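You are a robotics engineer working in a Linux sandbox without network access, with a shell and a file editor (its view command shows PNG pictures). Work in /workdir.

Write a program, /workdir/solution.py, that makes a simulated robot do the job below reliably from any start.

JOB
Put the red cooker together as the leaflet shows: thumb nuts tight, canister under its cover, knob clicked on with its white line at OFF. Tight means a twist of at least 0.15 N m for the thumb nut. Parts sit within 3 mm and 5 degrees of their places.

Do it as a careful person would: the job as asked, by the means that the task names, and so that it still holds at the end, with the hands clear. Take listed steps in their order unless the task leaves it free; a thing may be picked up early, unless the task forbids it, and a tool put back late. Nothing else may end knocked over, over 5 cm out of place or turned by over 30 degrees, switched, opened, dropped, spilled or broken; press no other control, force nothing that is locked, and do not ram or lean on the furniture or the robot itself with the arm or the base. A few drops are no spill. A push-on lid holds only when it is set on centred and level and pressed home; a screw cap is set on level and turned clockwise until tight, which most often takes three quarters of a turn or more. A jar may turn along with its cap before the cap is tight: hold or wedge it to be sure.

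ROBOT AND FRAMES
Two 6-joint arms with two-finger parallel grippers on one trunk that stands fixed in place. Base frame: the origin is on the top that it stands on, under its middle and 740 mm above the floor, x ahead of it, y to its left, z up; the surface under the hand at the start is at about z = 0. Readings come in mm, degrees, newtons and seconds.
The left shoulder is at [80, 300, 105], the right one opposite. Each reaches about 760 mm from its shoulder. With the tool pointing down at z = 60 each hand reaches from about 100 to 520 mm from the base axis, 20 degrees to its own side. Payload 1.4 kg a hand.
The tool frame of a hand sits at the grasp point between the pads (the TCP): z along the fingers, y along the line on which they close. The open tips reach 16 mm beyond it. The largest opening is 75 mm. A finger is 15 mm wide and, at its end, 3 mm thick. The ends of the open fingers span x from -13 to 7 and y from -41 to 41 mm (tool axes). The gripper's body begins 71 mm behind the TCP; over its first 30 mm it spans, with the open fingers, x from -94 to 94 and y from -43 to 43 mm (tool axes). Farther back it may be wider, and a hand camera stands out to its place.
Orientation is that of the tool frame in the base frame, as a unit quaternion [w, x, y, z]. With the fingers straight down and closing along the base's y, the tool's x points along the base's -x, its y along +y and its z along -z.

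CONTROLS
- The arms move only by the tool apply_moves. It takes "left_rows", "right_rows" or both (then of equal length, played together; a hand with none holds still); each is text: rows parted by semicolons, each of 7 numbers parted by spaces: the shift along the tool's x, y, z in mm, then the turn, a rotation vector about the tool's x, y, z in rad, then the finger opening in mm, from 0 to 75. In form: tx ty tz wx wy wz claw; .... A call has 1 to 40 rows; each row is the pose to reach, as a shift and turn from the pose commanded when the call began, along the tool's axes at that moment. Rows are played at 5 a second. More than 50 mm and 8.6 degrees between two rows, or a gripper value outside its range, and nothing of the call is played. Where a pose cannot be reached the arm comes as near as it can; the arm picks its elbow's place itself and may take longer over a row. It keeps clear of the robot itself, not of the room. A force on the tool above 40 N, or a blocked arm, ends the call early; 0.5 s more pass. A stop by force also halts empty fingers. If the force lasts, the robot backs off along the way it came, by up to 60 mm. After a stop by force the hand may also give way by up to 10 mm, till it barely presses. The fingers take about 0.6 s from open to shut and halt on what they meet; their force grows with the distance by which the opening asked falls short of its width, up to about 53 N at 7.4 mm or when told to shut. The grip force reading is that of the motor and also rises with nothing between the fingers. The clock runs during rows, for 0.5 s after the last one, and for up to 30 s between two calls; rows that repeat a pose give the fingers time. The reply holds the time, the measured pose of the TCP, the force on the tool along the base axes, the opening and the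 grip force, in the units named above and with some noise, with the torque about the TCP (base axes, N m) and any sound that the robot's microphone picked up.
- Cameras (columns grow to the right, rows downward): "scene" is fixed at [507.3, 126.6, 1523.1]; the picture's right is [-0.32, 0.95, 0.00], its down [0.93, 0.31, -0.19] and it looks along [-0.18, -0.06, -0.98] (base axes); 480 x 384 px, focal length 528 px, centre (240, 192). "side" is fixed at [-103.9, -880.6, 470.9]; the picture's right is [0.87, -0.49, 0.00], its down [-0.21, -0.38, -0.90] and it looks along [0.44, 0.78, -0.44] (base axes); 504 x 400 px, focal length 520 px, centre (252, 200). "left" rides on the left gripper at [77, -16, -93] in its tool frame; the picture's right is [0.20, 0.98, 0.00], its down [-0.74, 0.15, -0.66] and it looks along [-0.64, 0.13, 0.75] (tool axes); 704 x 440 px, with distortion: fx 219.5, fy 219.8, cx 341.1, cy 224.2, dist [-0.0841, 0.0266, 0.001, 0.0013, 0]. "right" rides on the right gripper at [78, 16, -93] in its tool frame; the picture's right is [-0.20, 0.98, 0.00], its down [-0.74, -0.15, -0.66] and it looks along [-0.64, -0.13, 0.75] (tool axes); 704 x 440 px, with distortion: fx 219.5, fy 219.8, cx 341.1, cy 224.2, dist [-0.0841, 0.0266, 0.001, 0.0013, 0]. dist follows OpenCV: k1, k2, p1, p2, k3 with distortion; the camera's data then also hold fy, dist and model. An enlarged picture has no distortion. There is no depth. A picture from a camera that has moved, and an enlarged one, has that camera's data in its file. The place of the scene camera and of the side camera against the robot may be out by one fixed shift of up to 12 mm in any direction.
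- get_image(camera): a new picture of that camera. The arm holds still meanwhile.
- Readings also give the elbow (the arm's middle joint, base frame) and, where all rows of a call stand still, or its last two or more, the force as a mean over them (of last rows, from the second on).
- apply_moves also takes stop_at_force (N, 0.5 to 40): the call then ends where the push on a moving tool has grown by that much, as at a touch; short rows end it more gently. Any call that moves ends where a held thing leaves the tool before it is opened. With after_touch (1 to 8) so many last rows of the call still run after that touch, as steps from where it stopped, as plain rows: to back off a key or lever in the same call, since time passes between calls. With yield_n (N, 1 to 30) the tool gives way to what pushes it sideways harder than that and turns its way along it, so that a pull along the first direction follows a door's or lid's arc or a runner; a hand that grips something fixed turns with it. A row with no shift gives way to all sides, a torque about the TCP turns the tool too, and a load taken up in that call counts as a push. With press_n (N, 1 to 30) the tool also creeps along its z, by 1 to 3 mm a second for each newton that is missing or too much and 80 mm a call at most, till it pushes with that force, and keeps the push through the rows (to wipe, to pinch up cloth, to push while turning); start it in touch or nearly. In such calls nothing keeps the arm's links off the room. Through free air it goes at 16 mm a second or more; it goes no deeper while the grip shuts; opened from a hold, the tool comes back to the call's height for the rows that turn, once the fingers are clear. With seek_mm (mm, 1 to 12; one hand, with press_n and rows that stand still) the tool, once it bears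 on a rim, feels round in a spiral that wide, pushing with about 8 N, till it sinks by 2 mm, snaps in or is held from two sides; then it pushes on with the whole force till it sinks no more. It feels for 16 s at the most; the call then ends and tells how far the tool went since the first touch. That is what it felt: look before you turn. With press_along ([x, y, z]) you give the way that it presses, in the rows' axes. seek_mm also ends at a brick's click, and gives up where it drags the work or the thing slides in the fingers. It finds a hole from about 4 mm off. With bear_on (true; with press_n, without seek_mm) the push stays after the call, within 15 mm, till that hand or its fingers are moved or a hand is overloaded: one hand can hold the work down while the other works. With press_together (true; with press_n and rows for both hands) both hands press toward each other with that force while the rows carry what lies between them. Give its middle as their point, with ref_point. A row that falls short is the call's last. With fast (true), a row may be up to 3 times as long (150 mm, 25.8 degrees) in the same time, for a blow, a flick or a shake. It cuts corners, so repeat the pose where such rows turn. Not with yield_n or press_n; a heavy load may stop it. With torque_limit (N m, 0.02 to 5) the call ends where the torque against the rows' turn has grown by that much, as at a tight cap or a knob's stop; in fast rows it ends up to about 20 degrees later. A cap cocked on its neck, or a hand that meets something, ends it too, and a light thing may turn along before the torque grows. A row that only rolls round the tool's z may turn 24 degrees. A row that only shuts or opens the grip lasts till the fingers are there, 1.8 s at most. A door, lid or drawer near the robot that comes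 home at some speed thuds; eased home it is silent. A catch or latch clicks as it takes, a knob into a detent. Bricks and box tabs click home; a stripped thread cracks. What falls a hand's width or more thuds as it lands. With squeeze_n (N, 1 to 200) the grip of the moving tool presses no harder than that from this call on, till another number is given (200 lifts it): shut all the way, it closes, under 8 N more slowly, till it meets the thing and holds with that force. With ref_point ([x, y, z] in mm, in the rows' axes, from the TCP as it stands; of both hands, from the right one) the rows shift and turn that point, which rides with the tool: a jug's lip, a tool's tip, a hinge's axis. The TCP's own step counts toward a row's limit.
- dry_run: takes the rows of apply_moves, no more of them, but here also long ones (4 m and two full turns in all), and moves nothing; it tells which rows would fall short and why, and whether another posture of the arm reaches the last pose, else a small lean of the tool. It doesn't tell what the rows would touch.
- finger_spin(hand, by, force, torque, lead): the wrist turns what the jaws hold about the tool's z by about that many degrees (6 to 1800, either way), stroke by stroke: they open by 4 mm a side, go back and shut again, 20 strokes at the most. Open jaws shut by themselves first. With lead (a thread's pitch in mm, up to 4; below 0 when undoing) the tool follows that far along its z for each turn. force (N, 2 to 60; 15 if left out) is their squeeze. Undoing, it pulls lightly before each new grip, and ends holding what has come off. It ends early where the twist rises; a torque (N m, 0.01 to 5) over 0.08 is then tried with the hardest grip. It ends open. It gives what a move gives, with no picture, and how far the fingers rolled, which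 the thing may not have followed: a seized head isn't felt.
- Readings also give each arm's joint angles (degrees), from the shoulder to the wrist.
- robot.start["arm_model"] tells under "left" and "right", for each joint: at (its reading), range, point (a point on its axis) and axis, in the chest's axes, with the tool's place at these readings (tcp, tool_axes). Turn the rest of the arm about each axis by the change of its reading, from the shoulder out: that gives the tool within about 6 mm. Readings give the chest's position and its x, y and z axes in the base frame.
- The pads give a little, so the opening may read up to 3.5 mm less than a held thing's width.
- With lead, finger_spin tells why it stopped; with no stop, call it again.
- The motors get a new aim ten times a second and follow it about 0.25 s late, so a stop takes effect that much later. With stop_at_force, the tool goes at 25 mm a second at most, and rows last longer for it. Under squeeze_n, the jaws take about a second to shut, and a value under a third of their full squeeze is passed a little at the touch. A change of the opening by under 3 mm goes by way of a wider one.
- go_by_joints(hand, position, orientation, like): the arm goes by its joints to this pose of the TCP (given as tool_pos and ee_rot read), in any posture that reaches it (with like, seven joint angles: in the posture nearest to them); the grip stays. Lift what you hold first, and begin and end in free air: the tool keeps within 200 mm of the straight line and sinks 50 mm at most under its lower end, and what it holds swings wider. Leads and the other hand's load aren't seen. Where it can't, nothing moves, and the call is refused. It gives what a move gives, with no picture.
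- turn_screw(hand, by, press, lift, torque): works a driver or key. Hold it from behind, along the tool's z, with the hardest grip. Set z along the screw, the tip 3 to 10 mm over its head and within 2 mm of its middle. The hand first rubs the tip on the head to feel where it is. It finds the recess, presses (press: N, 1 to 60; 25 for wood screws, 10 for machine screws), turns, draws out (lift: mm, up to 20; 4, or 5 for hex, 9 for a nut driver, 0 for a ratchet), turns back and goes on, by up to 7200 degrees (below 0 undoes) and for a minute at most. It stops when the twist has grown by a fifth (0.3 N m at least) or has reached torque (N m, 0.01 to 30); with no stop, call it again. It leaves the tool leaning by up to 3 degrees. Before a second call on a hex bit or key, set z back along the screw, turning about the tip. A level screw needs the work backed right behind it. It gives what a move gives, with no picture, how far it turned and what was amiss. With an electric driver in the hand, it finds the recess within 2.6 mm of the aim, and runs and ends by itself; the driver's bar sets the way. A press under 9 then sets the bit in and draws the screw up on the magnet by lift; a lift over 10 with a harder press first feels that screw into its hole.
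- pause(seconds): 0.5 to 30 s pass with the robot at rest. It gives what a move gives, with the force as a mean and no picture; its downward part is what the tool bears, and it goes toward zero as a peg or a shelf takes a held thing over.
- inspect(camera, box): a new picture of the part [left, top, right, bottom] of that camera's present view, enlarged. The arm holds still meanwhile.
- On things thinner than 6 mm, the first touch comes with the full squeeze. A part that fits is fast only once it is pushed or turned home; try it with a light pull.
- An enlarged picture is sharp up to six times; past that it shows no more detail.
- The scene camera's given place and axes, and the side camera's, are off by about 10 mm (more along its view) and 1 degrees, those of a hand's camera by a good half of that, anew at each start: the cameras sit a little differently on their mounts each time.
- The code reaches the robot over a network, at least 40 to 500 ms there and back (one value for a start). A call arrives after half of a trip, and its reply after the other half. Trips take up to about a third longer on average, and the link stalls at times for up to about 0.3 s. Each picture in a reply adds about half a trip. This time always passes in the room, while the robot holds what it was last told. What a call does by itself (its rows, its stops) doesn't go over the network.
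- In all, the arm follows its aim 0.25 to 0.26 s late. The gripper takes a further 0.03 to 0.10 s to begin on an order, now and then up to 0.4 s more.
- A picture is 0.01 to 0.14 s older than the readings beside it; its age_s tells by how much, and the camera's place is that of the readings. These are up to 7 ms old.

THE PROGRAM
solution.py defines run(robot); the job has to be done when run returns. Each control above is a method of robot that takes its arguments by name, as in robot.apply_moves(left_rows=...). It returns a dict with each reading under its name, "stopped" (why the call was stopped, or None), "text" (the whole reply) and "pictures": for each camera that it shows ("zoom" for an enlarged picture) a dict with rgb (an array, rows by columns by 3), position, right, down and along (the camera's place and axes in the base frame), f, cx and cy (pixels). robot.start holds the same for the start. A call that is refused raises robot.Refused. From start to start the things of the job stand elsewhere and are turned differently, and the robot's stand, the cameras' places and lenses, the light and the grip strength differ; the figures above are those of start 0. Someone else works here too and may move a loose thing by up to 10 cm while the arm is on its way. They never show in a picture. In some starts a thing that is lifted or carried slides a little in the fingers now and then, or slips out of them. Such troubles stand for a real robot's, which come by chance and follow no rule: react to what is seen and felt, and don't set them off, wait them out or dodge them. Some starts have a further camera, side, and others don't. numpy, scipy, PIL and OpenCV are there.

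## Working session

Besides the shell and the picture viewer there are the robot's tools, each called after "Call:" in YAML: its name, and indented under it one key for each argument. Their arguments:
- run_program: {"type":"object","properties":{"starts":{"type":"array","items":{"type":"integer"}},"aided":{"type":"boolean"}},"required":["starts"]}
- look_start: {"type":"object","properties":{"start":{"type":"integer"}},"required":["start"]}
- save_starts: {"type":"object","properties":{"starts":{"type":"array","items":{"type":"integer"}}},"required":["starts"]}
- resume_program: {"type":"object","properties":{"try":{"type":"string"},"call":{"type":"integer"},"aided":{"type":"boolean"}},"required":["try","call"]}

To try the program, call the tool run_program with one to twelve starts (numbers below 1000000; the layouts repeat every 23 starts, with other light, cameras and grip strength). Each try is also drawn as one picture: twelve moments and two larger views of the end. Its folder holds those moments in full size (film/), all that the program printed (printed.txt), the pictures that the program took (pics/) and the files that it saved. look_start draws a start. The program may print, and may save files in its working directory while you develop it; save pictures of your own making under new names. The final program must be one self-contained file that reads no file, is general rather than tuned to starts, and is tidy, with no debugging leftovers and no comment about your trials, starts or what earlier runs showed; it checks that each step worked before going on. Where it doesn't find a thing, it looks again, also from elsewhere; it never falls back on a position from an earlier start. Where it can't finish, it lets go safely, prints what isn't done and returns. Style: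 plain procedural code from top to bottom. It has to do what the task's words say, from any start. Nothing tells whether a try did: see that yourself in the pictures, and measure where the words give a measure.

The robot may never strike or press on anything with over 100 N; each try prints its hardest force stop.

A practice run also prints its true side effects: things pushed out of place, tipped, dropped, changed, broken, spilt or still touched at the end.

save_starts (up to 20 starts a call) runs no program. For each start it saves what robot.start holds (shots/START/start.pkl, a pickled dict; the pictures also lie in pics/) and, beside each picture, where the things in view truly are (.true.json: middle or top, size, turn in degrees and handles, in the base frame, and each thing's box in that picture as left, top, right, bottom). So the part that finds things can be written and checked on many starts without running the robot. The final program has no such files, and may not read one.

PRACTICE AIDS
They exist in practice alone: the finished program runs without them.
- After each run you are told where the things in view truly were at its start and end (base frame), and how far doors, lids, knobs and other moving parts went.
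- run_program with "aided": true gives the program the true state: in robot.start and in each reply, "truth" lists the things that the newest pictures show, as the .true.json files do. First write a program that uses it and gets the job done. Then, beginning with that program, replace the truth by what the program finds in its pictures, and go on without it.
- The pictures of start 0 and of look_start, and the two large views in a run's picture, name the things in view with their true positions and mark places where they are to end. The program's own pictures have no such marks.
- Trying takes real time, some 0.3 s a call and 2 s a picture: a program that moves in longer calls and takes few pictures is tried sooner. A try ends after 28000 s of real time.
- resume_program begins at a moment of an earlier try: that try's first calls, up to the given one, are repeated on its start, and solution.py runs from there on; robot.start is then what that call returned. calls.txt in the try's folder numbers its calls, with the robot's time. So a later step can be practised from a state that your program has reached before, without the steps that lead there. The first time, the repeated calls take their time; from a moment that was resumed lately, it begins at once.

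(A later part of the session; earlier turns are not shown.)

View /workdir/runs/037_start244/film.png

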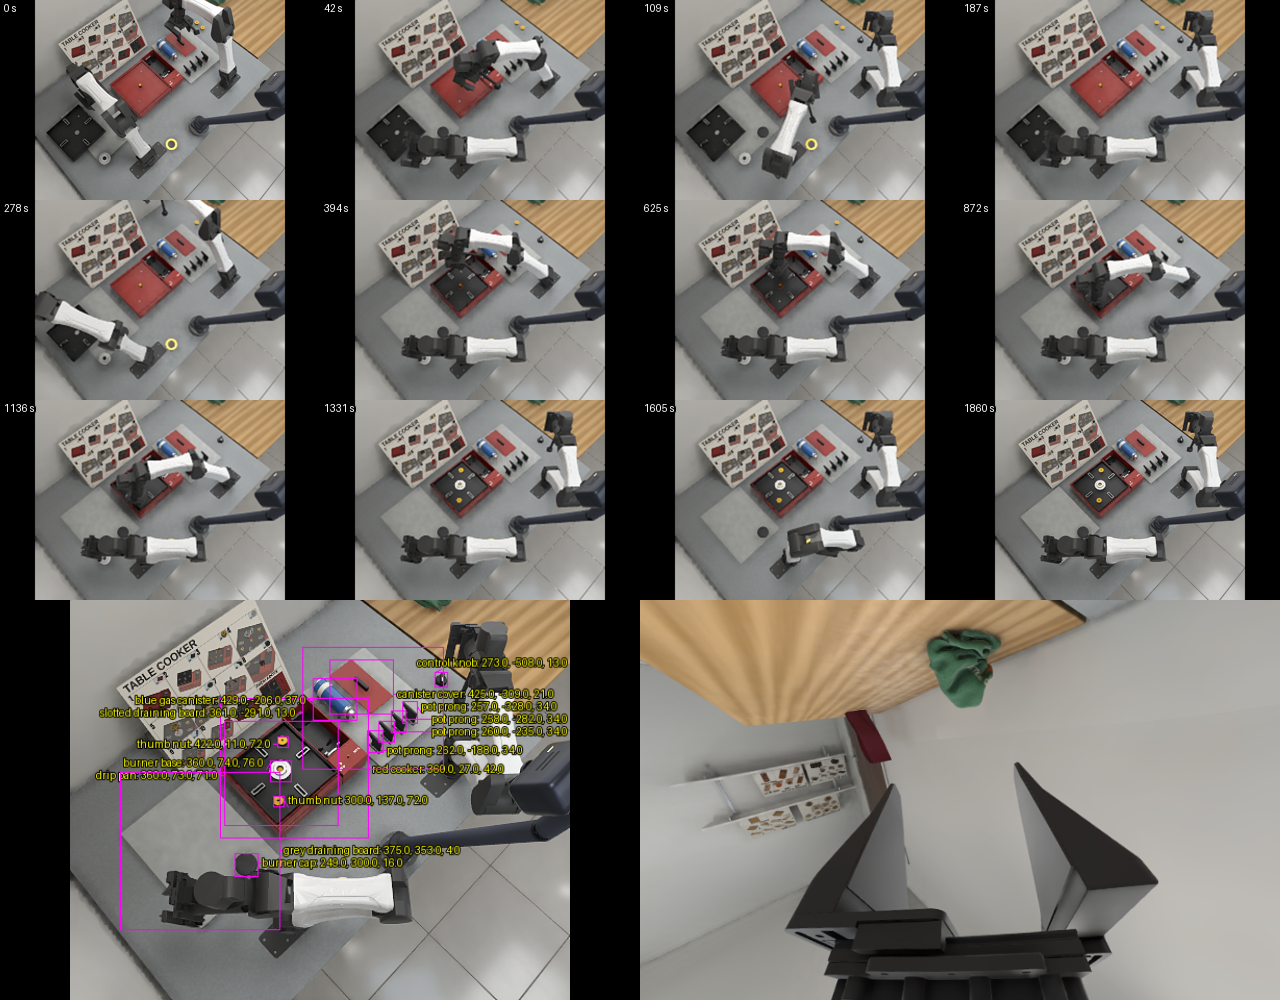

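View /workdir/runs/037_start252/film.png

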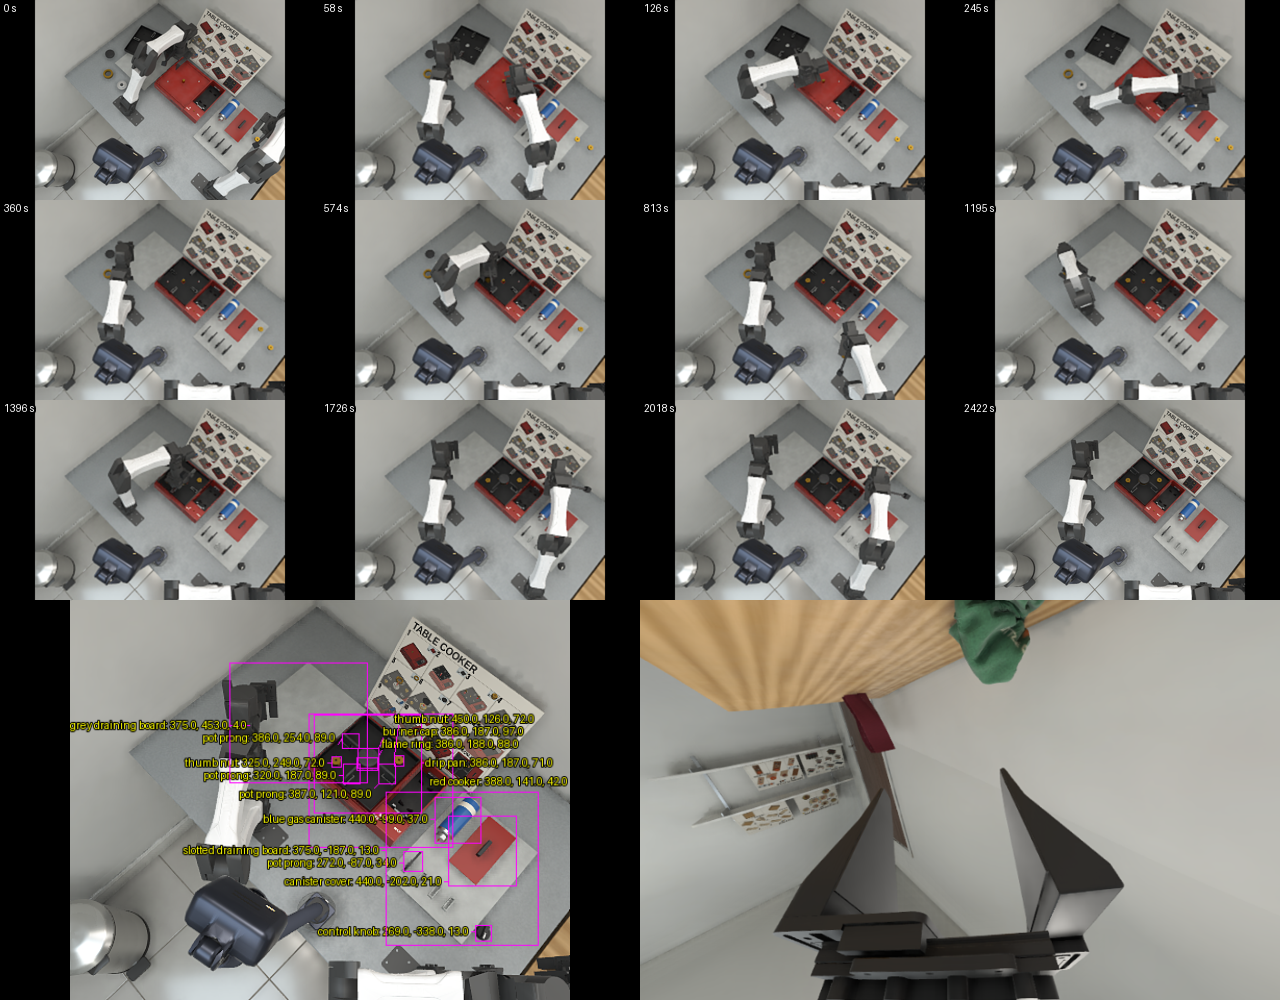

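```bash
cd /workdir; cp solution.py tmp/final_037.py; tail -150 runs/037_start244/calls.txt | awk '{printf "%s:%s:%s ", $1,$2,substr($4,1,2)}'; echo; cat src/d_arm.py src/e_room.py src/i_plan.py; ONLY="ring" ./build.sh
```

```text
430:1242.4:in 431:1244.2:ap 432:1245.9:pa 433:1247.7:ap 434:1250.4:ap 435:1252.2:ap 436:1255.0:ap 437:1262.3:ap 438:1263.2:go 439:1264.6:ap 440:1264.9:in 441:1269.1:in 442:1270.1:in 443:1304.0:ap 444:1304.3:in 445:1306.5:ap 446:1308.2:pa 447:1310.0:ap 448:1312.8:ap 449:1314.6:ap 450:1317.3:ap 451:1324.6:ap 452:1325.6:go 453:1326.8:ap 454:1327.1:in 455:1330.9:in 456:1331.8:in 457:1364.7:ap 458:1364.9:in 459:1367.0:ap 460:1368.7:pa 461:1370.3:ap 462:1373.0:ap 463:1374.6:ap 464:1377.3:ap 465:1384.6:ap 466:1385.6:go 467:1386.8:ap 468:1387.0:in 469:1390.4:in 470:1391.4:in 471:1424.9:ap 472:1425.2:in 473:1427.2:ap 474:1428.9:pa 475:1430.5:ap 476:1433.4:ap 477:1435.2:ap 478:1437.9:ap 479:1445.2:ap 480:1446.2:go 481:1447.4:ap 482:1447.6:in 483:1451.3:in 484:1452.3:in 485:1485.3:ap 486:1485.5:in 487:1487.7:ap 488:1489.4:pa 489:1491.2:ap 490:1494.0:ap 491:1495.5:ap 492:1498.3:ap 493:1505.7:ap 494:1506.6:go 495:1507.8:ap 496:1508.1:in 497:1512.0:in 498:1513.0:in 499:1546.0:ap 500:1546.3:in 501:1548.5:ap 502:1550.2:pa 503:1551.8:ap 504:1554.5:ap 505:1556.1:ap 506:1558.9:ap 507:1566.2:ap 508:1567.1:go 509:1568.3:ap 510:1568.6:in 511:1572.2:in 512:1573.2:in 513:1605.2:ap 514:1605.4:in 515:1607.4:ap 516:1609.1:pa 517:1610.7:ap 518:1613.5:ap 519:1615.0:ap 520:1617.8:ap 521:1625.2:ap 522:1626.2:go 523:1627.3:ap 524:1627.6:in 525:1631.4:in 526:1632.3:in 527:1662.1:ap 528:1662.4:in 529:1664.3:ap 530:1666.1:pa 531:1667.8:ap 532:1670.7:ap 533:1672.2:ap 534:1675.0:ap 535:1680.8:ap 536:1681.8:go 537:1683.0:ap 538:1683.3:in 539:1686.8:in 540:1687.8:in 541:1720.5:ap 542:1720.7:in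 543:1722.8:ap 544:1724.5:pa 545:1726.3:ap 546:1729.0:ap 547:1730.6:ap 548:1733.4:ap 549:1740.9:ap 550:1741.9:go 551:1743.1:ap 552:1743.3:in 553:1746.8:in 554:1747.9:in 555:1776.3:ap 556:1776.5:in 557:1778.9:ap 558:1780.7:pa 559:1782.4:ap 560:1785.2:ap 561:1786.8:ap 562:1789.5:ap 563:1795.3:ap 564:1796.3:go 565:1797.5:ap 566:1797.8:in 567:1801.9:in 568:1803.0:in 569:1837.7:ap 570:1837.9:in 571:1839.7:ap 572:1841.5:pa 573:1843.0:ap 574:1845.8:ap 575:1847.3:ap 576:1850.1:ap 577:1857.4:ap 578:1858.4:go 579:1859.7:ap 


# ---------------------------------------------------------------- the arms' kinematics and bulk

LOWEST = np.array([-148.0, -88, 14, -88, 2, -118])
HIGHEST = np.array([148.0, 118, 175, 88, 178, 118])
READY = np.array([0.0, 25, 73, 82, 90, 0])  # about here the tool's position reads truest


def links(side, q):
    """The frames of the shoulder, the elbow, the forearm's end, the wrist and the tool. Side is 1 (left) or -1."""
    shoulder = shift(60, 300 * side, 105) @ turn(2, -side * q[0]) @ shift(20) @ turn(1, q[1])
    elbow = shoulder @ shift(z=264) @ turn(1, q[2])
    forearm = elbow @ shift(-60, 0, 245) @ turn(1, q[3])
    wrist = forearm @ shift(z=73.3) @ turn(0, -side * (q[4] - 90))
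    return shoulder, elbow, forearm, wrist, wrist @ turn(2, -side * q[5]) @ shift(44, 0, 167)


def joints_for(side, T):
    """The joint angles for one tool pose or a stack of them. Beyond reach the elbow's angle leaves its range."""
    x, y, z = np.moveaxis(T[..., :3, 3] - T[..., :3, :3] @ [44, 0, 167] - [60, 300 * side, 105], -1, 0)
    bearing = np.arctan2(y, x)
    cos, sin = np.cos(bearing)[..., None], np.sin(bearing)[..., None]
    out, across = cos * T[..., 0, :3] + sin * T[..., 1, :3], cos * T[..., 1, :3] - sin * T[..., 0, :3]
    pitch = np.arctan2(out[..., 2], T[..., 2, 2]) % (2 * np.pi)
    r, h = np.hypot(x, y) - 20 - 73.3 * np.sin(pitch), z - 73.3 * np.cos(pitch)
    stretch = (r * r + h * h - 264 ** 2 - 252.24 ** 2) / (2 * 264 * 252.24)
    bend = np.arccos(np.clip(stretch, -1, 1))
    lift = np.arctan2(r, h) - np.arctan2(252.24 * np.sin(bend), 264 + 252.24 * np.cos(bend))
    elbow = bend + np.arctan2(60, 245) - np.maximum(stretch - 1, 0)
    return np.degrees(np.stack([-side * bearing, lift, elbow, pitch - lift - elbow,
                                np.pi / 2 + side * np.arcsin(np.clip(across[..., 2], -1, 1)),
                                -side * np.arctan2(across[..., 0], across[..., 1])], -1))


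def leeway(q):
    """How far each joint stays from the ends of its range."""
    return np.minimum(q - LOWEST, HIGHEST - q)


def folded(bearing):
    return np.array([bearing, -55, 138, 25, 90, 0.0])


def finger_edges(gap):
    corners = [((6.1, 0, 15.4), (6.5, 0, -12)), ((6.1, 0, 15.4), (-5.1, 0, 15.3)), ((-5.1, 0, 15.3), (-21, 0, -4.9)),
               ((6.5, 2.95, 15.4), (6.8, 7.7, -11.8)), ((6.8, 7.7, -11.8), (7.1, 19.4, -40))]
    return merge(*[line(*(np.array(pair) + [0, gap / 2, 0]) * [1, s, 1], 0.8) for pair in corners for s in (1, -1)])


def finger_hulls(gap):
    """The fingers and the gripper's body, a little oversize, as things that hide others."""
    pieces = [np.array([[x, y, z] for z, back, thick in sections for x in (back, 8) for y in (-1, thick)])
              for sections in (((17, -7, 4), (-13, -29, 9)), ((-11, -27, 9), (-60, -90, 31)))]
    return merge(*[hull((piece + [0, gap / 2, 0]) * [1, s, 1]) for piece in pieces for s in (1, -1)],
                 solid(rect(-110, 12, -gap / 2 - 34, gap / 2 + 34), -100, -55))


def beads(a, b, count):
    """Balls (x, y, z, radius) in a row."""
    return np.linspace(a, b, count)


# The robot keeps its hands, taken as wide open, out of these balls round the arms' feet.
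GUARDED = np.concatenate([beads([60, y - 74, 27, 50], [60, y + 74, 27, 50], 5) for y in (300, -300)])


def hand_balls(side, gap):
    finger = np.r_[beads([4.3, 1.6, 13.5, 2.5], [2, 4, -12, 5], 6), beads([0, 6, -23, 7], [-4, 12, -50, 13], 3),
                   beads([-3.6, 1.6, 13.5, 2.5], [-32, 6, -28, 7], 9), beads([-44, 9, -38, 10], [-95, 11, -56, 13], 5),
                   beads([-5, 13, -63, 15], [-65, 13, -63, 15], 3)]
    finger[:, 1] += gap / 2
    body = [[x, y, -82, 24] for x in (-15, -44, -73) for y in (-22, 22)]
    return np.r_[finger, finger * [1, -1, 1, 1], body, beads([-44, 0, -110, 38], [-44, 0, -190, 38], 3),
                 beads([10, -5 * side, -116, 16], [82, -16 * side, -99, 25], 3)]


def placed_balls(T, balls):
    return np.c_[carry(T, balls[:, :3]), balls[:, 3]]


def arm_balls(side, q, hand):
    """Balls that cover the foot and the upper arm, the forearm, and the hand."""
    shoulder, elbow, forearm, _, tool = links(side, q)
    return (np.r_[beads([60, 300 * side, 20, 42], [60, 300 * side, 60, 42], 2),
                  placed_balls(shoulder, np.r_[[[4, 0, 0, 62]], beads([0, 0, 40, 37], [0, 0, 264, 37], 7)])],
            np.r_[placed_balls(elbow, beads([-50, 0, 0, 45], [-60, 0, 245, 40], 6)),
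                  placed_balls(forearm, np.array([[-68.0, 0, 66, 48]]))],
            placed_balls(tool, hand))


def wrapped(balls):
    """A convex hull round some balls."""
    out = unit(np.delete(np.indices((3, 3, 3)).reshape(3, -1).T - 1.0, 13, 0))
    return model(hulls=[np.c_[out, -(out @ balls[:, :3].T + balls[:, 3]).max(1)]])


def bundle(hulls):
    """Convex hulls packed for clearance."""
    return np.concatenate(hulls), np.cumsum([0] + [len(h) for h in hulls[:-1]])


def clearance(balls, packed):
    planes, firsts = packed
    return (np.maximum.reduceat(planes[:, :3] @ balls[:, :3].T + planes[:, 3:], firsts) - balls[:, 3]).min()


def separation(a, b):
    return (norm(a[:, None, :3] - b[:, :3]) - a[:, 3:] - b[:, 3]).min()


# ---------------------------------------------------------------- what is known of the room

cell = Record()
BERTH = 3


class Setback(Exception):
    """A step did not work out and has to be taken again."""


def make_arm(name, side):
    """The true joint angles differ from the read ones by the offsets, and the whole hand is off by the drift.

    For the readings to come out as wanted, the motors have to aim beyond them by the sag.
    """
    zero = np.zeros(6)
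    return Record(name=name, side=side, offsets=zero, drift=np.zeros(3), read=zero, want=zero, sag=zero, aim=zero,
                  swaying=False, in_step=False, parked=folded(-45), failures=[], open_hand=hand_balls(side, 75),
                  gap=75.0, held=None, width=0.0, grip=EYE, first_grip=EYE, steady_grip=EYE, steady_score=0.0,
                  given_mount=EYE, seen_mount=EYE, mount=EYE)


def make_thing(kind, T):
    """Once a thing is mounted, its place is its pose in the cooker's frame. Looks count from the last grasp."""
    return Record(kind=kind, T=T, place=None, looks=0)


def other(arm):
    return cell.arms[arm is cell.arms[0]]


def pose_at(arm, q):
    """The tool's true pose when the joints read q."""
    return shift(*arm.drift) @ links(arm.side, q + arm.offsets)[-1]


def joints_at(arm, T):
    return joints_for(arm.side, shift(*-arm.drift) @ T) - arm.offsets


def tool(arm):
    return pose_at(arm, arm.read)


def body_at(arm, q, hand):
    foot, forearm, balls = arm_balls(arm.side, q + arm.offsets, hand)
    return foot, forearm + [*arm.drift, 0], balls + [*arm.drift, 0]


def middle_of(thing):
    return carry(thing.T, thing.kind.middle)


def on_edge(kind, T):
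    """Whether this is a prong that stands upright."""
    return kind is PRONG and tilt_of(T) < 38


def forget(thing):
    cell.things = [t for t in cell.things if t is not thing or t.place is not None]


def hulls_at(m, T, swell=0.0):
    return [planes @ inv(T) - [0, 0, 0, swell] for planes in m.hulls]


def leaflet():
    """The space behind the cooker where the leaflet leans. Until the cooker is found, that may be anywhere."""
    profile, half = ((cell.foot, 0), (900, 0), (cell.foot + 200, 275), (900, 275)), 222 if cell.cooker else 900
    return hull([[x, cell.middle + y, z] for y in (-half, half) for x, z in profile])


def footings():
    """The foot of the robot's pole and the foot plates of its arms."""
    return merge(cone(56, 0, 56, 65, 9), *[solid(rect(20, 100, y - 104, y + 104), 0, 8) for y in (300, -300)])


def fence():
    """The table, the walls behind and to the left, what stands to the right, the robot's fixed parts and the leaflet.

    Until the cooker is found, the whole table counts as being as high as it.
    """
    pole = merge(cone(40, 0, 40, 130, 9), moved(cone(30, 0, 80, 800, 9), shift(z=110) @ turn(1, -20)))
    back, left = np.max([(725, cell.middle + 580)] + [middle_of(thing)[:2] + 60 for thing in cell.things], 0)
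    top, right = (-3, cell.middle - 720) if cell.cooker else (85, -560)
    planes = np.array([[0, 0, 1, -top], [-1, 0, 0, back], [0, -1, 0, left]], float)
    return [*planes[:, None], *merge(solid(rect(300, 900, -1500, right), 0, 180), footings(), pole, leaflet()).hulls]


def obstacles(without=(), extra=(), squeeze=0.0):
    """All that a hand must keep off, less the squeeze. Loose things are given the further berth."""
    hulls = fence() + cell.fixtures + list(extra)
    for thing in cell.things:
        if not any(thing is t for t in (*without, *[arm.held for arm in cell.arms])):
            exact = thing.kind is COOKER or thing.place is not None
            hulls += hulls_at(thing.kind.shape, thing.T, -squeeze if exact else cell.berth)
    return bundle(hulls)


def room(arm, q, hand, packed, alone=False):
    """The least distance from the arm to the obstacles, and to the robot itself. Alone, the other arm is parked.

    The wrist also has to stay well before the shoulder's upright axis, where the arm would flip round.
    """
    foot, forearm, balls = body_at(arm, q, hand)
    moving, mate = np.r_[forearm, balls], other(arm)
    mate_balls = np.concatenate(body_at(mate, mate.parked if alone else mate.read, mate.open_hand[::2]))
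    mate_balls[:, 3] += np.where(mate_balls[:, 2] > 110, 42, 20)
    read_foot, _, read_hand = arm_balls(arm.side, q, arm.open_hand)
    wrist = turn(2, arm.side * q[0]) @ shift(-60, -300 * arm.side) @ links(arm.side, q)[3]
    return (clearance(np.r_[foot[-2:], moving], packed),
            min(separation(foot, balls) + 8, separation(read_foot, read_hand) + 6, separation(GUARDED, read_hand),
                separation(moving, mate_balls), wrist[0, 3] - 30))


def bulk(arm):
    """Balls that cover the hand and what it holds."""
    hand = hand_balls(arm.side, max(arm.gap, cell.reply[arm.name + '_finger_gap']))
    if arm.held is None:
        return hand
    points = arm.held.kind.shape.points
    points = carry(arm.grip, points[::len(points) // 70 + 1])
    return np.r_[hand, np.c_[points, np.full(len(points), 2.0)]]


# ---------------------------------------------------------------- choosing hands and grips

def wide_gap(kind, T, width):
    """How far the fingers open to get round a part at pose T."""
    return np.minimum(75.0, width + kind.play + (0 if over_cooker(T[:3, 3]) else 9))


def strain(arm, poses, rise):
    """How awkward each tool pose is, together with a straight rise from it. Infinite if out of reach."""
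    q = joints_at(arm, np.stack([poses, shift(z=rise) @ poses]))
    spare = leeway(q).min(0) - [0, 0, 6, 0, 0, 2]
    cost = (np.maximum(0, 1 - spare / [10, 10, 30, 10, 10, 20]) ** 2).sum(-1) * 3 + ((q[0, ..., 4] - 90) / 45) ** 2
    for failed in arm.failures:
        cost = cost + 3 * np.exp(-(((poses - failed)[..., :2, :] * [3, 3, 3, 0.03]) ** 2).sum((-1, -2)))
    return np.where((spare.min(-1) > 1.5) & (poses[..., 2, 2] < -0.3), cost + (poses[..., 2, 1] / 0.3) ** 2, np.inf)


def crowding(arm, T, gap, packed):
    """How tight a tool pose is for the arm. Infinite if it would touch anything."""
    hand = hand_balls(arm.side, gap)
    outer, own = room(arm, joints_at(arm, T), hand, packed, alone=True)
    if outer < -1.5 or own < 0:
        return np.inf
    body = clearance(placed_balls(T, hand[hand[:, 2] < -40]), packed)
    return max(0, 1 - outer / 3) + 2 * max(0, 1 - body / 14) + max(0, 1 - own / 12)


def grip_costs(arm, kind, T, grips, rise, gaps=None, packed=None, sweep=0):
    """For each grip, the cost of holding a part at pose T with it, and the best of the poses that look like T.

    With a sweep, the hand also has to be able to turn the part clockwise by so many of its periods.
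    """
    alike = T @ kind.spins
    poses = alike[:, None] @ grips
    costs = strain(arm, poses, rise)
    if packed is not None:
        for spin, grip in zip(*np.nonzero(np.isfinite(costs))):
            costs[spin, grip] += crowding(arm, poses[spin, grip], gaps[grip], packed)
    costs = np.max([np.roll(costs, k, 0) for k in range(sweep + 1)], 0)
    return costs.min(0), alike[costs.argmin(0)]


def lift_of(kind, T):
    """How far a part has to rise straight to come free."""
    return kind.entry + 10 if kind is PRONG or carry(T, kind.corners)[:, 2].max() > 70 else 12


def ground_under(kind, T):
    """The plane of the table or board on which a part lies."""
    return np.array([[0, 0, 1, 2 - min(carry(T, kind.corners)[:, 2].min(), BOARD)]])


def pick_costs(arm, thing, T, grips, widths):
    kind = thing.kind
    itself = [] if kind is RING else hulls_at(kind.shape, T)
    packed = obstacles([thing], itself + [ground_under(kind, T)], max(-cell.berth, 0))
    return grip_costs(arm, kind, T, grips, lift_of(kind, T), wide_gap(kind, T, widths), packed)


def put_costs(arm, thing, T, seated, grips, widths, gone=()):
    """At a seat, the hand must not lean so far that its camera cannot look down on the work."""
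    kind = thing.kind
    costs, ends = grip_costs(arm, kind, T, grips, kind.entry + 9 if seated else 12, widths + kind.play,
                             obstacles([thing, *gone], [ground_under(kind, T)]), 3 if seated and kind is NUT else 0)
    return np.where(seated & (grips[:, 2, 0] < -0.6), np.inf, costs), ends


def tipping(kind, costs):
    """For each grip, the least cost of putting a part down leaning as for a nearby grip, and that grip."""
    tips = abs(LEANS[:, None] - LEANS)
    table = costs.reshape(-1, 1, len(LEANS)) + np.where(tips <= kind.tip, (tips / 12) ** 2, np.inf)
    return table.min(-1).ravel(), (table.argmin(-1) + len(LEANS) * np.arange(len(table))[:, None]).ravel()


def plan_carry(thing, start, end, seated):
    """The best arm and grip to take a thing from start to end in one go."""
    kind, plans = thing.kind, [Record(cost=np.inf)]
    for arm in cell.arms:
        picks, puts = [grip_costs(arm, kind, T, kind.grips, 0)[0] for T in (start, end)]
        to_pick = np.isfinite(picks + (puts if seated else tipping(kind, puts)[0]))
        to_put = to_pick if seated else np.isfinite(puts + tipping(kind, picks)[0])
        if to_pick.any():
            starts = np.array([start] * len(picks))
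            picks[to_pick], starts[to_pick] = pick_costs(arm, thing, start, kind.grips[to_pick], kind.widths[to_pick])
            puts[to_put] = put_costs(arm, thing, end, seated, kind.grips[to_put], kind.widths[to_put])[0]
            puts, leans = (puts, range(len(puts))) if seated else tipping(kind, puts)
            costs = picks + puts + kind.dislike
            k = costs.argmin()
            plans.append(Record(cost=costs[k], thing=thing, arm=arm, start=starts[k], end=end, seated=seated,
                                seat=None, grip=kind.grips[k], width=kind.widths[k],
                                tipped=kind.grips[leans[k]] @ inv(kind.grips[k])))
    return min(plans, key=lambda plan: plan.cost)


def free_spots(thing, rest):
    """Poses at which a thing can lie in this way on the table or a board, where these were seen to be bare."""
    kind, spots = thing.kind, []
    packed, bare_enough = obstacles(without=[thing]), 0.97 + 0.02 * (cell.berth - BERTH)
    reach = np.r_[np.ptp(carry(rest, kind.corners), axis=0)[:2] / 2 + 12, 0]
    patch = np.stack(np.meshgrid(*[np.linspace(-r, r, int(r / 4) + 1) for r in reach]), -1).reshape(-1, 3)
    for x in range(130, 521, 30):
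        for y in middle_of(cell.cooker)[1] + np.arange(-510, 511, 30):
            for yaw in range(0, kind.period if tilt_of(rest) < 1 else 360, 45):
                T = shift(x, y) @ turn(2, yaw)
                balls = np.c_[carry(shift(z=12) @ T, patch), np.full(len(patch), 10)]
                if cell.bare[plan_index(balls)].mean() > bare_enough and clearance(balls, packed) > 0:
                    spots.append(shift(z=BOARD / 2) @ T @ rest)
    return spots


def plan_relay(thing, goal, rest):
    """The best way to lay a thing on a free spot from where either hand can take it on.

    From upright it goes on to the goal, and from its side to upright.
    """
    kind, grips, widths, upright = thing.kind, thing.kind.grips, thing.kind.widths, tilt_of(rest) < 1
    picks = np.array([pick_costs(arm, thing, thing.T, grips, widths)[0] for arm in cell.arms]) + kind.dislike
    if upright:
        onward = np.array([put_costs(arm, thing, goal, True, grips, widths)[0] for arm in cell.arms]) + kind.dislike
    else:
        onward = np.where(grips[:, 2, 2] < -0.45, 0, np.inf)
    best, spots, hopes = Record(cost=np.inf), free_spots(thing, rest), []
    for T in spots:
        there = np.array([grip_costs(arm, kind, T, grips, 15)[0] for arm in cell.arms])
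        hopes.append((picks + [tipping(kind, c)[0] for c in there]).min() + (there + onward).min()
                     + norm(T[:3, 3] - thing.T[:3, 3]) / 1000)
    for rank, k in enumerate(np.argsort(hopes)[:30]):
        if hopes[k] + 0.1 * rank + 0.3 >= best.cost:
            break
        plan = plan_carry(thing, thing.T, spots[k], False)
        if plan.cost < best.cost:
            again = np.array([pick_costs(arm, thing, spots[k], grips, widths)[0] for arm in cell.arms])
            plan.cost += (again + onward).min()
            best = min(best, plan, key=lambda p: p.cost)
    best.cost += 2 if upright else 12
    return best


def plan_prongs(seats):
    """The first move of the cheapest series that fills the sockets. A prong may go from socket to socket."""
    holders = [holder_of(PRONG, seat) for seat in seats] + loose(PRONG)
    poses = [thing.T if thing else cell.cooker.T @ seats[k] for k, thing in enumerate(holders)]
    things = [thing or make_thing(PRONG, T) for thing, T in zip(holders, poses)]
    middles = [middle_of(thing) for thing in things]
    picks = [[pick_costs(arm, thing, thing.T, PRONG.grips, PRONG.widths)[0] for arm in cell.arms] for thing in things]
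    puts = [[put_costs(arm, thing, thing.T, True, PRONG.grips, PRONG.widths, loose(PRONG))[0] for arm in cell.arms]
            for thing in things[:4]]
    moves = (np.array(picks)[:, None] + puts + PRONG.dislike).min((2, 3)) + 2
    queue, done = [(0.0, [bool(thing) for thing in holders], [])], set()
    best = (sum(queue[0][1][:4]), 0.0, [])
    while queue:
        cost, filled, series = heapq.heappop(queue)
        best = max(best, (sum(filled[:4]), -cost, series))
        if tuple(filled) not in done:
            done.add(tuple(filled))
            for a, b in np.argwhere(np.isfinite(moves)).tolist():
                in_the_way = [k for k in np.flatnonzero(filled) if norm(middles[k] - middles[b]) < 50]
                if filled[a] and not filled[b] and set(in_the_way) <= {a}:
                    after = [(full and k != a) or k == b for k, full in enumerate(filled)]
                    heapq.heappush(queue, (cost + moves[a, b], after, series + [(a, b)]))
    if not best[2]:
        return Record(cost=np.inf)
    a, b = best[2][0]
    plan = plan_carry(holders[a], poses[a], poses[b], True)
    plan.seat = seats[b]
    return plan


def plan_step(kind, seats):
    """The next move that brings a loose part to an empty seat or nearer to it. One already at a seat goes first."""
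    pairs = [(thing, seat) for thing in loose(kind) for seat in seats if not holder_of(kind, seat)]
    begun = [(thing, seat) for thing, seat in pairs if (off_seat(kind, thing.T, seat) < [11, 30, 7]).all()]
    plans = [plan_prongs(seats)] if kind is PRONG and not begun else []
    for thing, seat in [] if plans else begun or pairs:
        end = cell.cooker.T @ seat
        plans.append(plan_carry(thing, shift(z=max(0, (thing.T - end)[2, 3])) @ end if begun else thing.T, end, True))
        plans[-1].seat = seat
    for rest, worth in zip(kind.rests, (3, 20)):
        if not begun and min(plan.cost for plan in plans) > (20 if kind is PRONG else worth):
            plans.append(plan_relay(pairs[0][0], cell.cooker.T @ pairs[0][1], rest))
    return min(plans, key=lambda plan: plan.cost)
```

Call:
run_program:
  starts: [244,252,221]
  aided: true

```text
start 244: the program ran to its end; ended at 441 s after 177 calls; force stops 0; side effects: gs crown is still touched; picture: runs/038_start244/film.png
truly, at the start (base frame, mm): red cooker middle [360.0, 27.0, 42.0], turned -91.0 degrees; drip pan middle [413.0, 469.0, 19.0], turned 93.0 degrees; burner base middle [209.0, 449.0, 21.0], turned 110.0 degrees; flame ring middle [33.0, 166.0, 7.0], turned -14.0 degrees; burner cap middle [249.0, 300.0, 16.0], turned 81.0 degrees; pot prong middle [262.0, -188.0, 34.0], turned 178.0 degrees; pot prong middle [260.0, -235.0, 34.0], turned 178.0 degrees; pot prong middle [258.0, -282.0, 34.0], turned 178.0 degrees; pot prong middle [257.0, -328.0, 34.0], turned 178.0 degrees; blue gas canister middle [429.0, -206.0, 37.0], turned -92.0 degrees; canister cover middle [425.0, -309.0, 21.0], turned -92.0 degrees; thumb nut middle [409.0, -491.0, 9.0], turned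 41.0 degrees; thumb nut middle [460.0, -495.0, 9.0], turned -170.0 degrees; control knob middle [273.0, -508.0, 13.0], turned -52.0 degrees; slotted draining board middle [361.0, -291.0, 13.0], turned -92.0 degrees; grey draining board middle [375.0, 353.0, 4.0], turned -90.0 degrees
truly, at the end (base frame, mm): red cooker middle [360.0, 27.0, 42.0], turned -91.0 degrees; drip pan middle [413.0, 469.0, 19.0], turned 93.0 degrees; burner base middle [209.0, 449.0, 21.0], turned 110.0 degrees; flame ring middle [357.0, 71.0, 128.0], turned 132.0 degrees; burner cap middle [249.0, 300.0, 16.0], turned 81.0 degrees; pot prong middle [262.0, -188.0, 34.0], turned 178.0 degrees; pot prong middle [260.0, -235.0, 34.0], turned 178.0 degrees; pot prong middle [258.0, -282.0, 34.0], turned 178.0 degrees; pot prong middle [257.0, -328.0, 34.0], turned 178.0 degrees; blue gas canister middle [429.0, -206.0, 37.0], turned -92.0 degrees; canister cover middle [425.0, -309.0, 21.0], turned -92.0 degrees; thumb nut middle [409.0, -491.0, 9.0], turned 41.0 degrees; thumb nut middle [460.0, -495.0, 9.0], turned -170.0 degrees; control knob middle [273.0, -508.0, 13.0], turned -52.0 degrees; cooker leaflet middle [652.0, 49.0, 133.0], turned -90.0 degrees; slotted draining board middle [361.0, -291.0, 13.0], turned -92.0 degrees

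start 252: the program ran to its end; ended at 253 s after 120 calls; force stops 0; side effects: gs crown is still touched; picture: runs/038_start252/film.png
truly, at the start (base frame, mm): red cooker middle [387.0, 140.0, 42.0], turned -90.0 degrees; drip pan middle [435.0, 531.0, 19.0], turned 16.0 degrees; burner base middle [136.0, 435.0, 13.0], turned -27.0 degrees; flame ring middle [129.0, 553.0, 7.0], turned 168.0 degrees; burner cap middle [226.0, 651.0, 8.0], turned 30.0 degrees; pot prong middle [272.0, -87.0, 34.0], turned 180.0 degrees; pot prong middle [272.0, -134.0, 34.0], turned 180.0 degrees; pot prong middle [272.0, -181.0, 34.0], turned 180.0 degrees; pot prong middle [272.0, -228.0, 34.0], turned 180.0 degrees; blue gas canister middle [440.0, -99.0, 37.0], turned -90.0 degrees; canister cover middle [440.0, -202.0, 21.0], turned -90.0 degrees; thumb nut middle [433.0, -310.0, 17.0], turned -173.0 degrees; thumb nut middle [450.0, -387.0, 9.0], turned -17.0 degrees; control knob middle [269.0, -338.0, 13.0], turned 17.0 degrees; slotted draining board middle [375.0, -187.0, 13.0], turned -90.0 degrees; grey draining board middle [375.0, 453.0, 4.0], turned -90.0 degrees
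truly, at the end (base frame, mm): red cooker middle [387.0, 140.0, 42.0], turned -90.0 degrees; drip pan middle [435.0, 531.0, 19.0], turned 16.0 degrees; burner base middle [136.0, 435.0, 13.0], turned -27.0 degrees; flame ring middle [383.0, 188.0, 117.0], turned 75.0 degrees; burner cap middle [226.0, 651.0, 8.0], turned 30.0 degrees; pot prong middle [272.0, -87.0, 34.0], turned 180.0 degrees; pot prong middle [272.0, -134.0, 34.0], turned 180.0 degrees; pot prong middle [272.0, -181.0, 34.0], turned 180.0 degrees; pot prong middle [272.0, -228.0, 34.0], turned 180.0 degrees; blue gas canister middle [440.0, -99.0, 37.0], turned -90.0 degrees; canister cover middle [440.0, -202.0, 21.0], turned -90.0 degrees; thumb nut middle [433.0, -310.0, 17.0], turned -173.0 degrees; thumb nut middle [450.0, -387.0, 9.0], turned -17.0 degrees; control knob middle [269.0, -338.0, 13.0], turned 17.0 degrees; cooker leaflet middle [650.0, 133.0, 133.0], turned -90.0 degrees; grey draining board middle [375.0, 453.0, 4.0], turned -90.0 degrees

start 221: the program ran to its end; ended at 825 s after 233 calls; force stops 0; side effects: none; picture: runs/038_start221/film.png
truly, at the start (base frame, mm): red cooker middle [360.0, 27.0, 42.0], turned -91.0 degrees; drip pan middle [413.0, 469.0, 19.0], turned 93.0 degrees; burner base middle [209.0, 449.0, 21.0], turned 110.0 degrees; flame ring middle [33.0, 166.0, 7.0], turned -14.0 degrees; burner cap middle [249.0, 300.0, 16.0], turned 81.0 degrees; pot prong middle [262.0, -188.0, 34.0], turned 178.0 degrees; pot prong middle [260.0, -235.0, 34.0], turned 178.0 degrees; pot prong middle [258.0, -282.0, 34.0], turned 178.0 degrees; pot prong middle [257.0, -328.0, 34.0], turned 178.0 degrees; blue gas canister middle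 [429.0, -206.0, 37.0], turned -92.0 degrees; canister cover middle [425.0, -309.0, 21.0], turned -92.0 degrees; thumb nut middle [409.0, -491.0, 9.0], turned 41.0 degrees; thumb nut middle [460.0, -495.0, 9.0], turned -170.0 degrees; control knob middle [273.0, -508.0, 13.0], turned -52.0 degrees; slotted draining board middle [361.0, -291.0, 13.0], turned -92.0 degrees; grey draining board middle [375.0, 353.0, 4.0], turned -90.0 degrees
truly, at the end (base frame, mm): red cooker middle [360.0, 27.0, 42.0], turned -91.0 degrees; drip pan middle [413.0, 469.0, 19.0], turned 93.0 degrees; burner base middle [209.0, 449.0, 21.0], turned 110.0 degrees; flame ring middle [33.0, 166.0, 7.0], turned -14.0 degrees; burner cap middle [249.0, 300.0, 16.0], turned 81.0 degrees; pot prong middle [262.0, -188.0, 34.0], turned 178.0 degrees; pot prong middle [260.0, -235.0, 34.0], turned 178.0 degrees; pot prong middle [258.0, -282.0, 34.0], turned 178.0 degrees; pot prong middle [257.0, -328.0, 34.0], turned 178.0 degrees; blue gas canister middle [429.0, -206.0, 37.0], turned -92.0 degrees; canister cover middle [425.0, -309.0, 21.0], turned -92.0 degrees; thumb nut middle [409.0, -491.0, 9.0], turned 41.0 degrees; thumb nut middle [460.0, -495.0, 9.0], turned -170.0 degrees; control knob middle [273.0, -508.0, 13.0], turned -52.0 degrees; slotted draining board middle [361.0, -291.0, 13.0], turned -92.0 degrees; grey draining board middle [375.0, 353.0, 4.0], turned -90.0 degrees
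```

```bash
cd /workdir; for r in 244 252 221; do grep 'adjust' runs/038_start$r/dev.txt | tail -1| tr -s ' '; grep 'PLAN\|!!\|SETB' runs/038_start$r/dev.txt | cut -c1-300 | tr -s ' ' | head -12; done; cat dev/sim.py
```

```text
[61] adjust [364.13 74.12] -90.8 [-0.1 0.1 -0.2 -1.3 0.6 -0.4 -4.3 -1.4 -0.3] [ 0.6 0.2 -0.2 1.9 3.7 -2.4 5.3 7.7 -3.1] [ 1.33 2.14 6.01 -0.46 0.44 -0.07]
[118] PLAN flame ring left cost 5.8 from [ 38.47 169.29 3.53] tilt 0 to [364.13 74.12 81. ] seated True lean -30 w 12 t=497 cpu=149
[123] !! apply_moves None left hand out of reach, approached as far as the arm can: row 2 (row 2: the arm would meet the robot's body; short by 4.0 mm and 0.0 degrees)
[123] SETBACK the left arm was held up
[133] PLAN flame ring left cost 8.4 from [ 35.69 164.38 3.38] tilt 0 to [364.13 74.12 81. ] seated True lean -30 w 12 t=603 cpu=173
[142] !! apply_moves None left hand out of reach, approached as far as the arm can: row 3 (row 3: the arm would meet the robot's body; short by 4.0 mm and 0.0 degrees)
[143] SETBACK the left arm has no clear way
[145] !! apply_moves None left hand out of reach, approached as far as the arm can: row 1 (row 1: the arm would meet the robot's body; short by 5.0 mm and 0.0 degrees)
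[162] PLAN flame ring left cost 0.3 from [158.78 179.86 1.6 ] tilt 1 to [364.13 74.12 81. ] seated True lean 5 w 58 t=725 cpu=184
[63] adjust [388.65 189.07] 90.1 [-0.2 -1. 0.8 4.6 -0.1 -1.6 23.1 -2.5 -2. ] [ 0.3 -0.4 0.1 -0.9 1.9 -2.5 -4.6 5.9 -5.7] [ 3.66 -5.5 27.25 0.73 0.31 -0.11]
[105] PLAN flame ring left cost 0.0 from [132.75 544.41 3.95] tilt 0 to [383.16 189.24 81. ] seated True lean 10 w 58 t=398 cpu=106
[60] adjust [362.59 74.42] -90.5 [ 0.1 -0. -0.3 -1.1 0.7 -0.4 -4.3 -1. -0.9] [ 0.8 0. -0.2 2. 4. -2.4 5.4 8.1 -4.2] [ 1.8 -4.8 9.16 0.91 0.32 0.22]
[98] PLAN flame ring left cost 5.7 from [ 36.66 166.87 2.73] tilt 0 to [362.59 74.42 81. ] seated True lean -30 w 12 t=442 cpu=140
[103] !! apply_moves None left hand out of reach, approached as far as the arm can: row 2 (row 2: the arm would meet the robot's body; short by 4.0 mm and 0.0 degrees)
[103] SETBACK the left arm was held up
[113] PLAN flame ring left cost 8.6 from [ 35.65 165.48 3.68] tilt 0 to [362.59 74.42 81. ] seated True lean -30 w 12 t=552 cpu=169
[116] !! apply_moves None left hand out of reach, approached as far as the arm can: row 3 (row 3: the arm would meet the robot's body; short by 10.0 mm and 0.0 degrees)
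[116] SETBACK the left arm was held up
[126] PLAN flame ring left cost 11.6 from [ 35.39 165.78 3.33] tilt 0 to [362.59 74.42 81. ] seated True lean -30 w 12 t=642 cpu=194
[129] !! apply_moves None left hand out of reach, approached as far as the arm can: row 3 (row 3: the arm would meet the robot's body; short by 10.0 mm and 0.0 degrees)
[129] SETBACK the left arm was held up
[139] PLAN flame ring left cost 14.7 from [ 35.93 165.83 3.46] tilt 0 to [362.59 74.42 81. ] seated True lean -30 w 12 t=730 cpu=219
[142] !! apply_moves None left hand out of reach, approached as far as the arm can: row 3 (row 3: the arm would meet the robot's body; short by 12.0 mm and 0.0 degrees)
[142] SETBACK the left arm was held up
"""offline kinematic sim: python3 sim.py seed layouts..."""
from dv import *
import dv,time,json,traceback
KN = {'red cooker': COOKER, 'drip pan': PAN, 'thumb nut': NUT, 'burner base': BASE, 'flame ring': RING, 'burner cap': CAP, 'pot prong': PRONG, 'control knob': KNOB, 'blue gas canister': CANISTER, 'canister cover': COVER}
def truths(s):
    out=[]
    for f in sorted(glob.glob(f'../shots/{s}/pics/*.true.json')):
        d=json.load(open(f))
        for t in (d if isinstance(d,list) else d['things']):
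            if not any(t['name']==o['name'] and t['centre']==o['centre'] for o in out): out.append(t)
    return out
def tpose(t):
    k = KN[t['name']]; x, y, z = t['centre']
    if k is COOKER: return shift(x, y) @ turn(2, t['yaw']) @ shift(-46.3)
    return shift(x, y, z) @ turn(2, t['yaw']) @ turn(0,t['tilt'] if t['tilt']>60 else 0) @ shift(*-k.middle)
class Fake:
    Refused=KeyError
    def __init__(s,n): s.start=pickle.load(open(f'../shots/{n}/start.pkl','rb')); s.n=0
def setup(n,seed=0):
    wake(Fake(n)); R=np.random.default_rng(seed*100+n); ts=truths(n)
    cell.things=[make_thing(KN[t['name']],tpose(t)) for t in ts if t['name'] in KN]; cell.cooker=[t for t in cell.things if t.kind is COOKER][0]
    cell.middle=middle_of(cell.cooker)[1]; cell.foot=np.clip(carry(cell.cooker.T, COOKER.corners)[:, 0].max() + 15, 500, 530)
    cell.bare[:]=(abs(PLAN[...,1]-cell.middle)<570)
    for t in ts:
        if 'board' in t['name']:
            d=(abs(PLAN[...,:2]-t['centre'][:2])-[170,130]).max(-1); cell.bare&=abs(d)>10
    cell.fixtures = [hulls_at(solid(rect(-8, 32, -7, 7), -8, 16), t.T)[0] for t in loose(PRONG)]+[hulls_at(solid(rect(-28, 28, -55, 55), -37, -12), t.T)[0] for t in loose(CANISTER)]
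    cell.reply=dict(cell.reply)
    for a in cell.arms:
        if seed: a.offsets=R.normal(0,1,6)*[.6,.6,.6,2,2,2]; a.drift=R.normal(0,3,3)+(links(a.side, READY)[-1] - links(a.side, READY + a.offsets)[-1])[:3, 3]
        a.read=folded(-30); start_afresh(a); a.in_step=True
    return ts
def play(arm,aims,pace=30,**o):
    arm.aim=arm.read=np.array(aims[-1]); cell.reply[arm.name+'_finger_gap']=max(arm.gap,arm.width if arm.gap==0 else 0); return True
def screw(arm,seat,grip):
    f,l=stroke_range(arm,arm.held,seat,grip); OUT.append('s%d'%(f-l)); arm.held.T=cell.cooker.T@seat; arm.held=None; set_gap(arm,40)
_sink=sink
def sink(arm,goal,step,push,steer=False):
    if arm.held and sys._getframe(1).f_code.co_name=='set_down': goal=shift(z=12)@goal
    if sys._getframe(1).f_code.co_name=='engage': goal=shift(z=2)@goal
    return _sink(arm,goal,step,push,steer)
_sd=set_down
def set_down(plan,s=1): _sd(plan); plan.thing.T=plan.end
_ps=plan_step
def plan_step(kind,seats):
    p=_ps(kind,seats)
    if p.cost<1e9: OUT.append('%s%s:%s%.0f/%d'%('' if p.seated else '~',kind.name.split()[-1][:4],p.arm.name[0].upper(),p.cost,np.degrees(np.arcsin(-p.grip[2, 0])).round()))
    return p
class Setback(Exception):
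    def __init__(s,t): OUT.append('<<%s @%s>>'%(t,'/'.join(f.name for f in traceback.extract_stack()[-4:-1]))); super().__init__(t)
def survey(*a,**k):
    for a in cell.arms: park(a)
nop=lambda *a,**k:None
OUT=[]
vars(dv).update(play=play,screw=screw,sink=sink,set_down=set_down,plan_step=plan_step,Setback=Setback,survey=survey,review=nop,print=nop,ask=nop,look_at=nop,look_in_hand=nop,look_at_cooker=nop,look_at_seat=nop,sits=lambda *a:True,click_on=lambda arm,*a:let_go(arm))
if __name__=='__main__':
    only=os.environ.get('ONLY')
    for n in sys.argv[2:]:
        setup(int(n),int(sys.argv[1])); OUT.clear(); t0=time.time()
        for kind,seats in STEPS:
            if missing(kind): OUT.append('(no %s)'%kind.name); continue
            if only and kind.name.split()[-1] not in only or not do_step(kind,seats):
                if not only or kind.name.split()[-1] in only: OUT.append('FAILED')
                for th,s in zip(loose(kind),[s for s in seats if not holder_of(kind,s)]): th.place=s; set_cooker(cell.cooker.T)
                for a in cell.arms: a.held=None
        o=[x for i,x in enumerate(OUT) if not x.startswith('<<') or x not in OUT[:i]]
        print(n,'%.0fs'%(time.time()-t0),' '.join(o)[:700],flush=True)
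```

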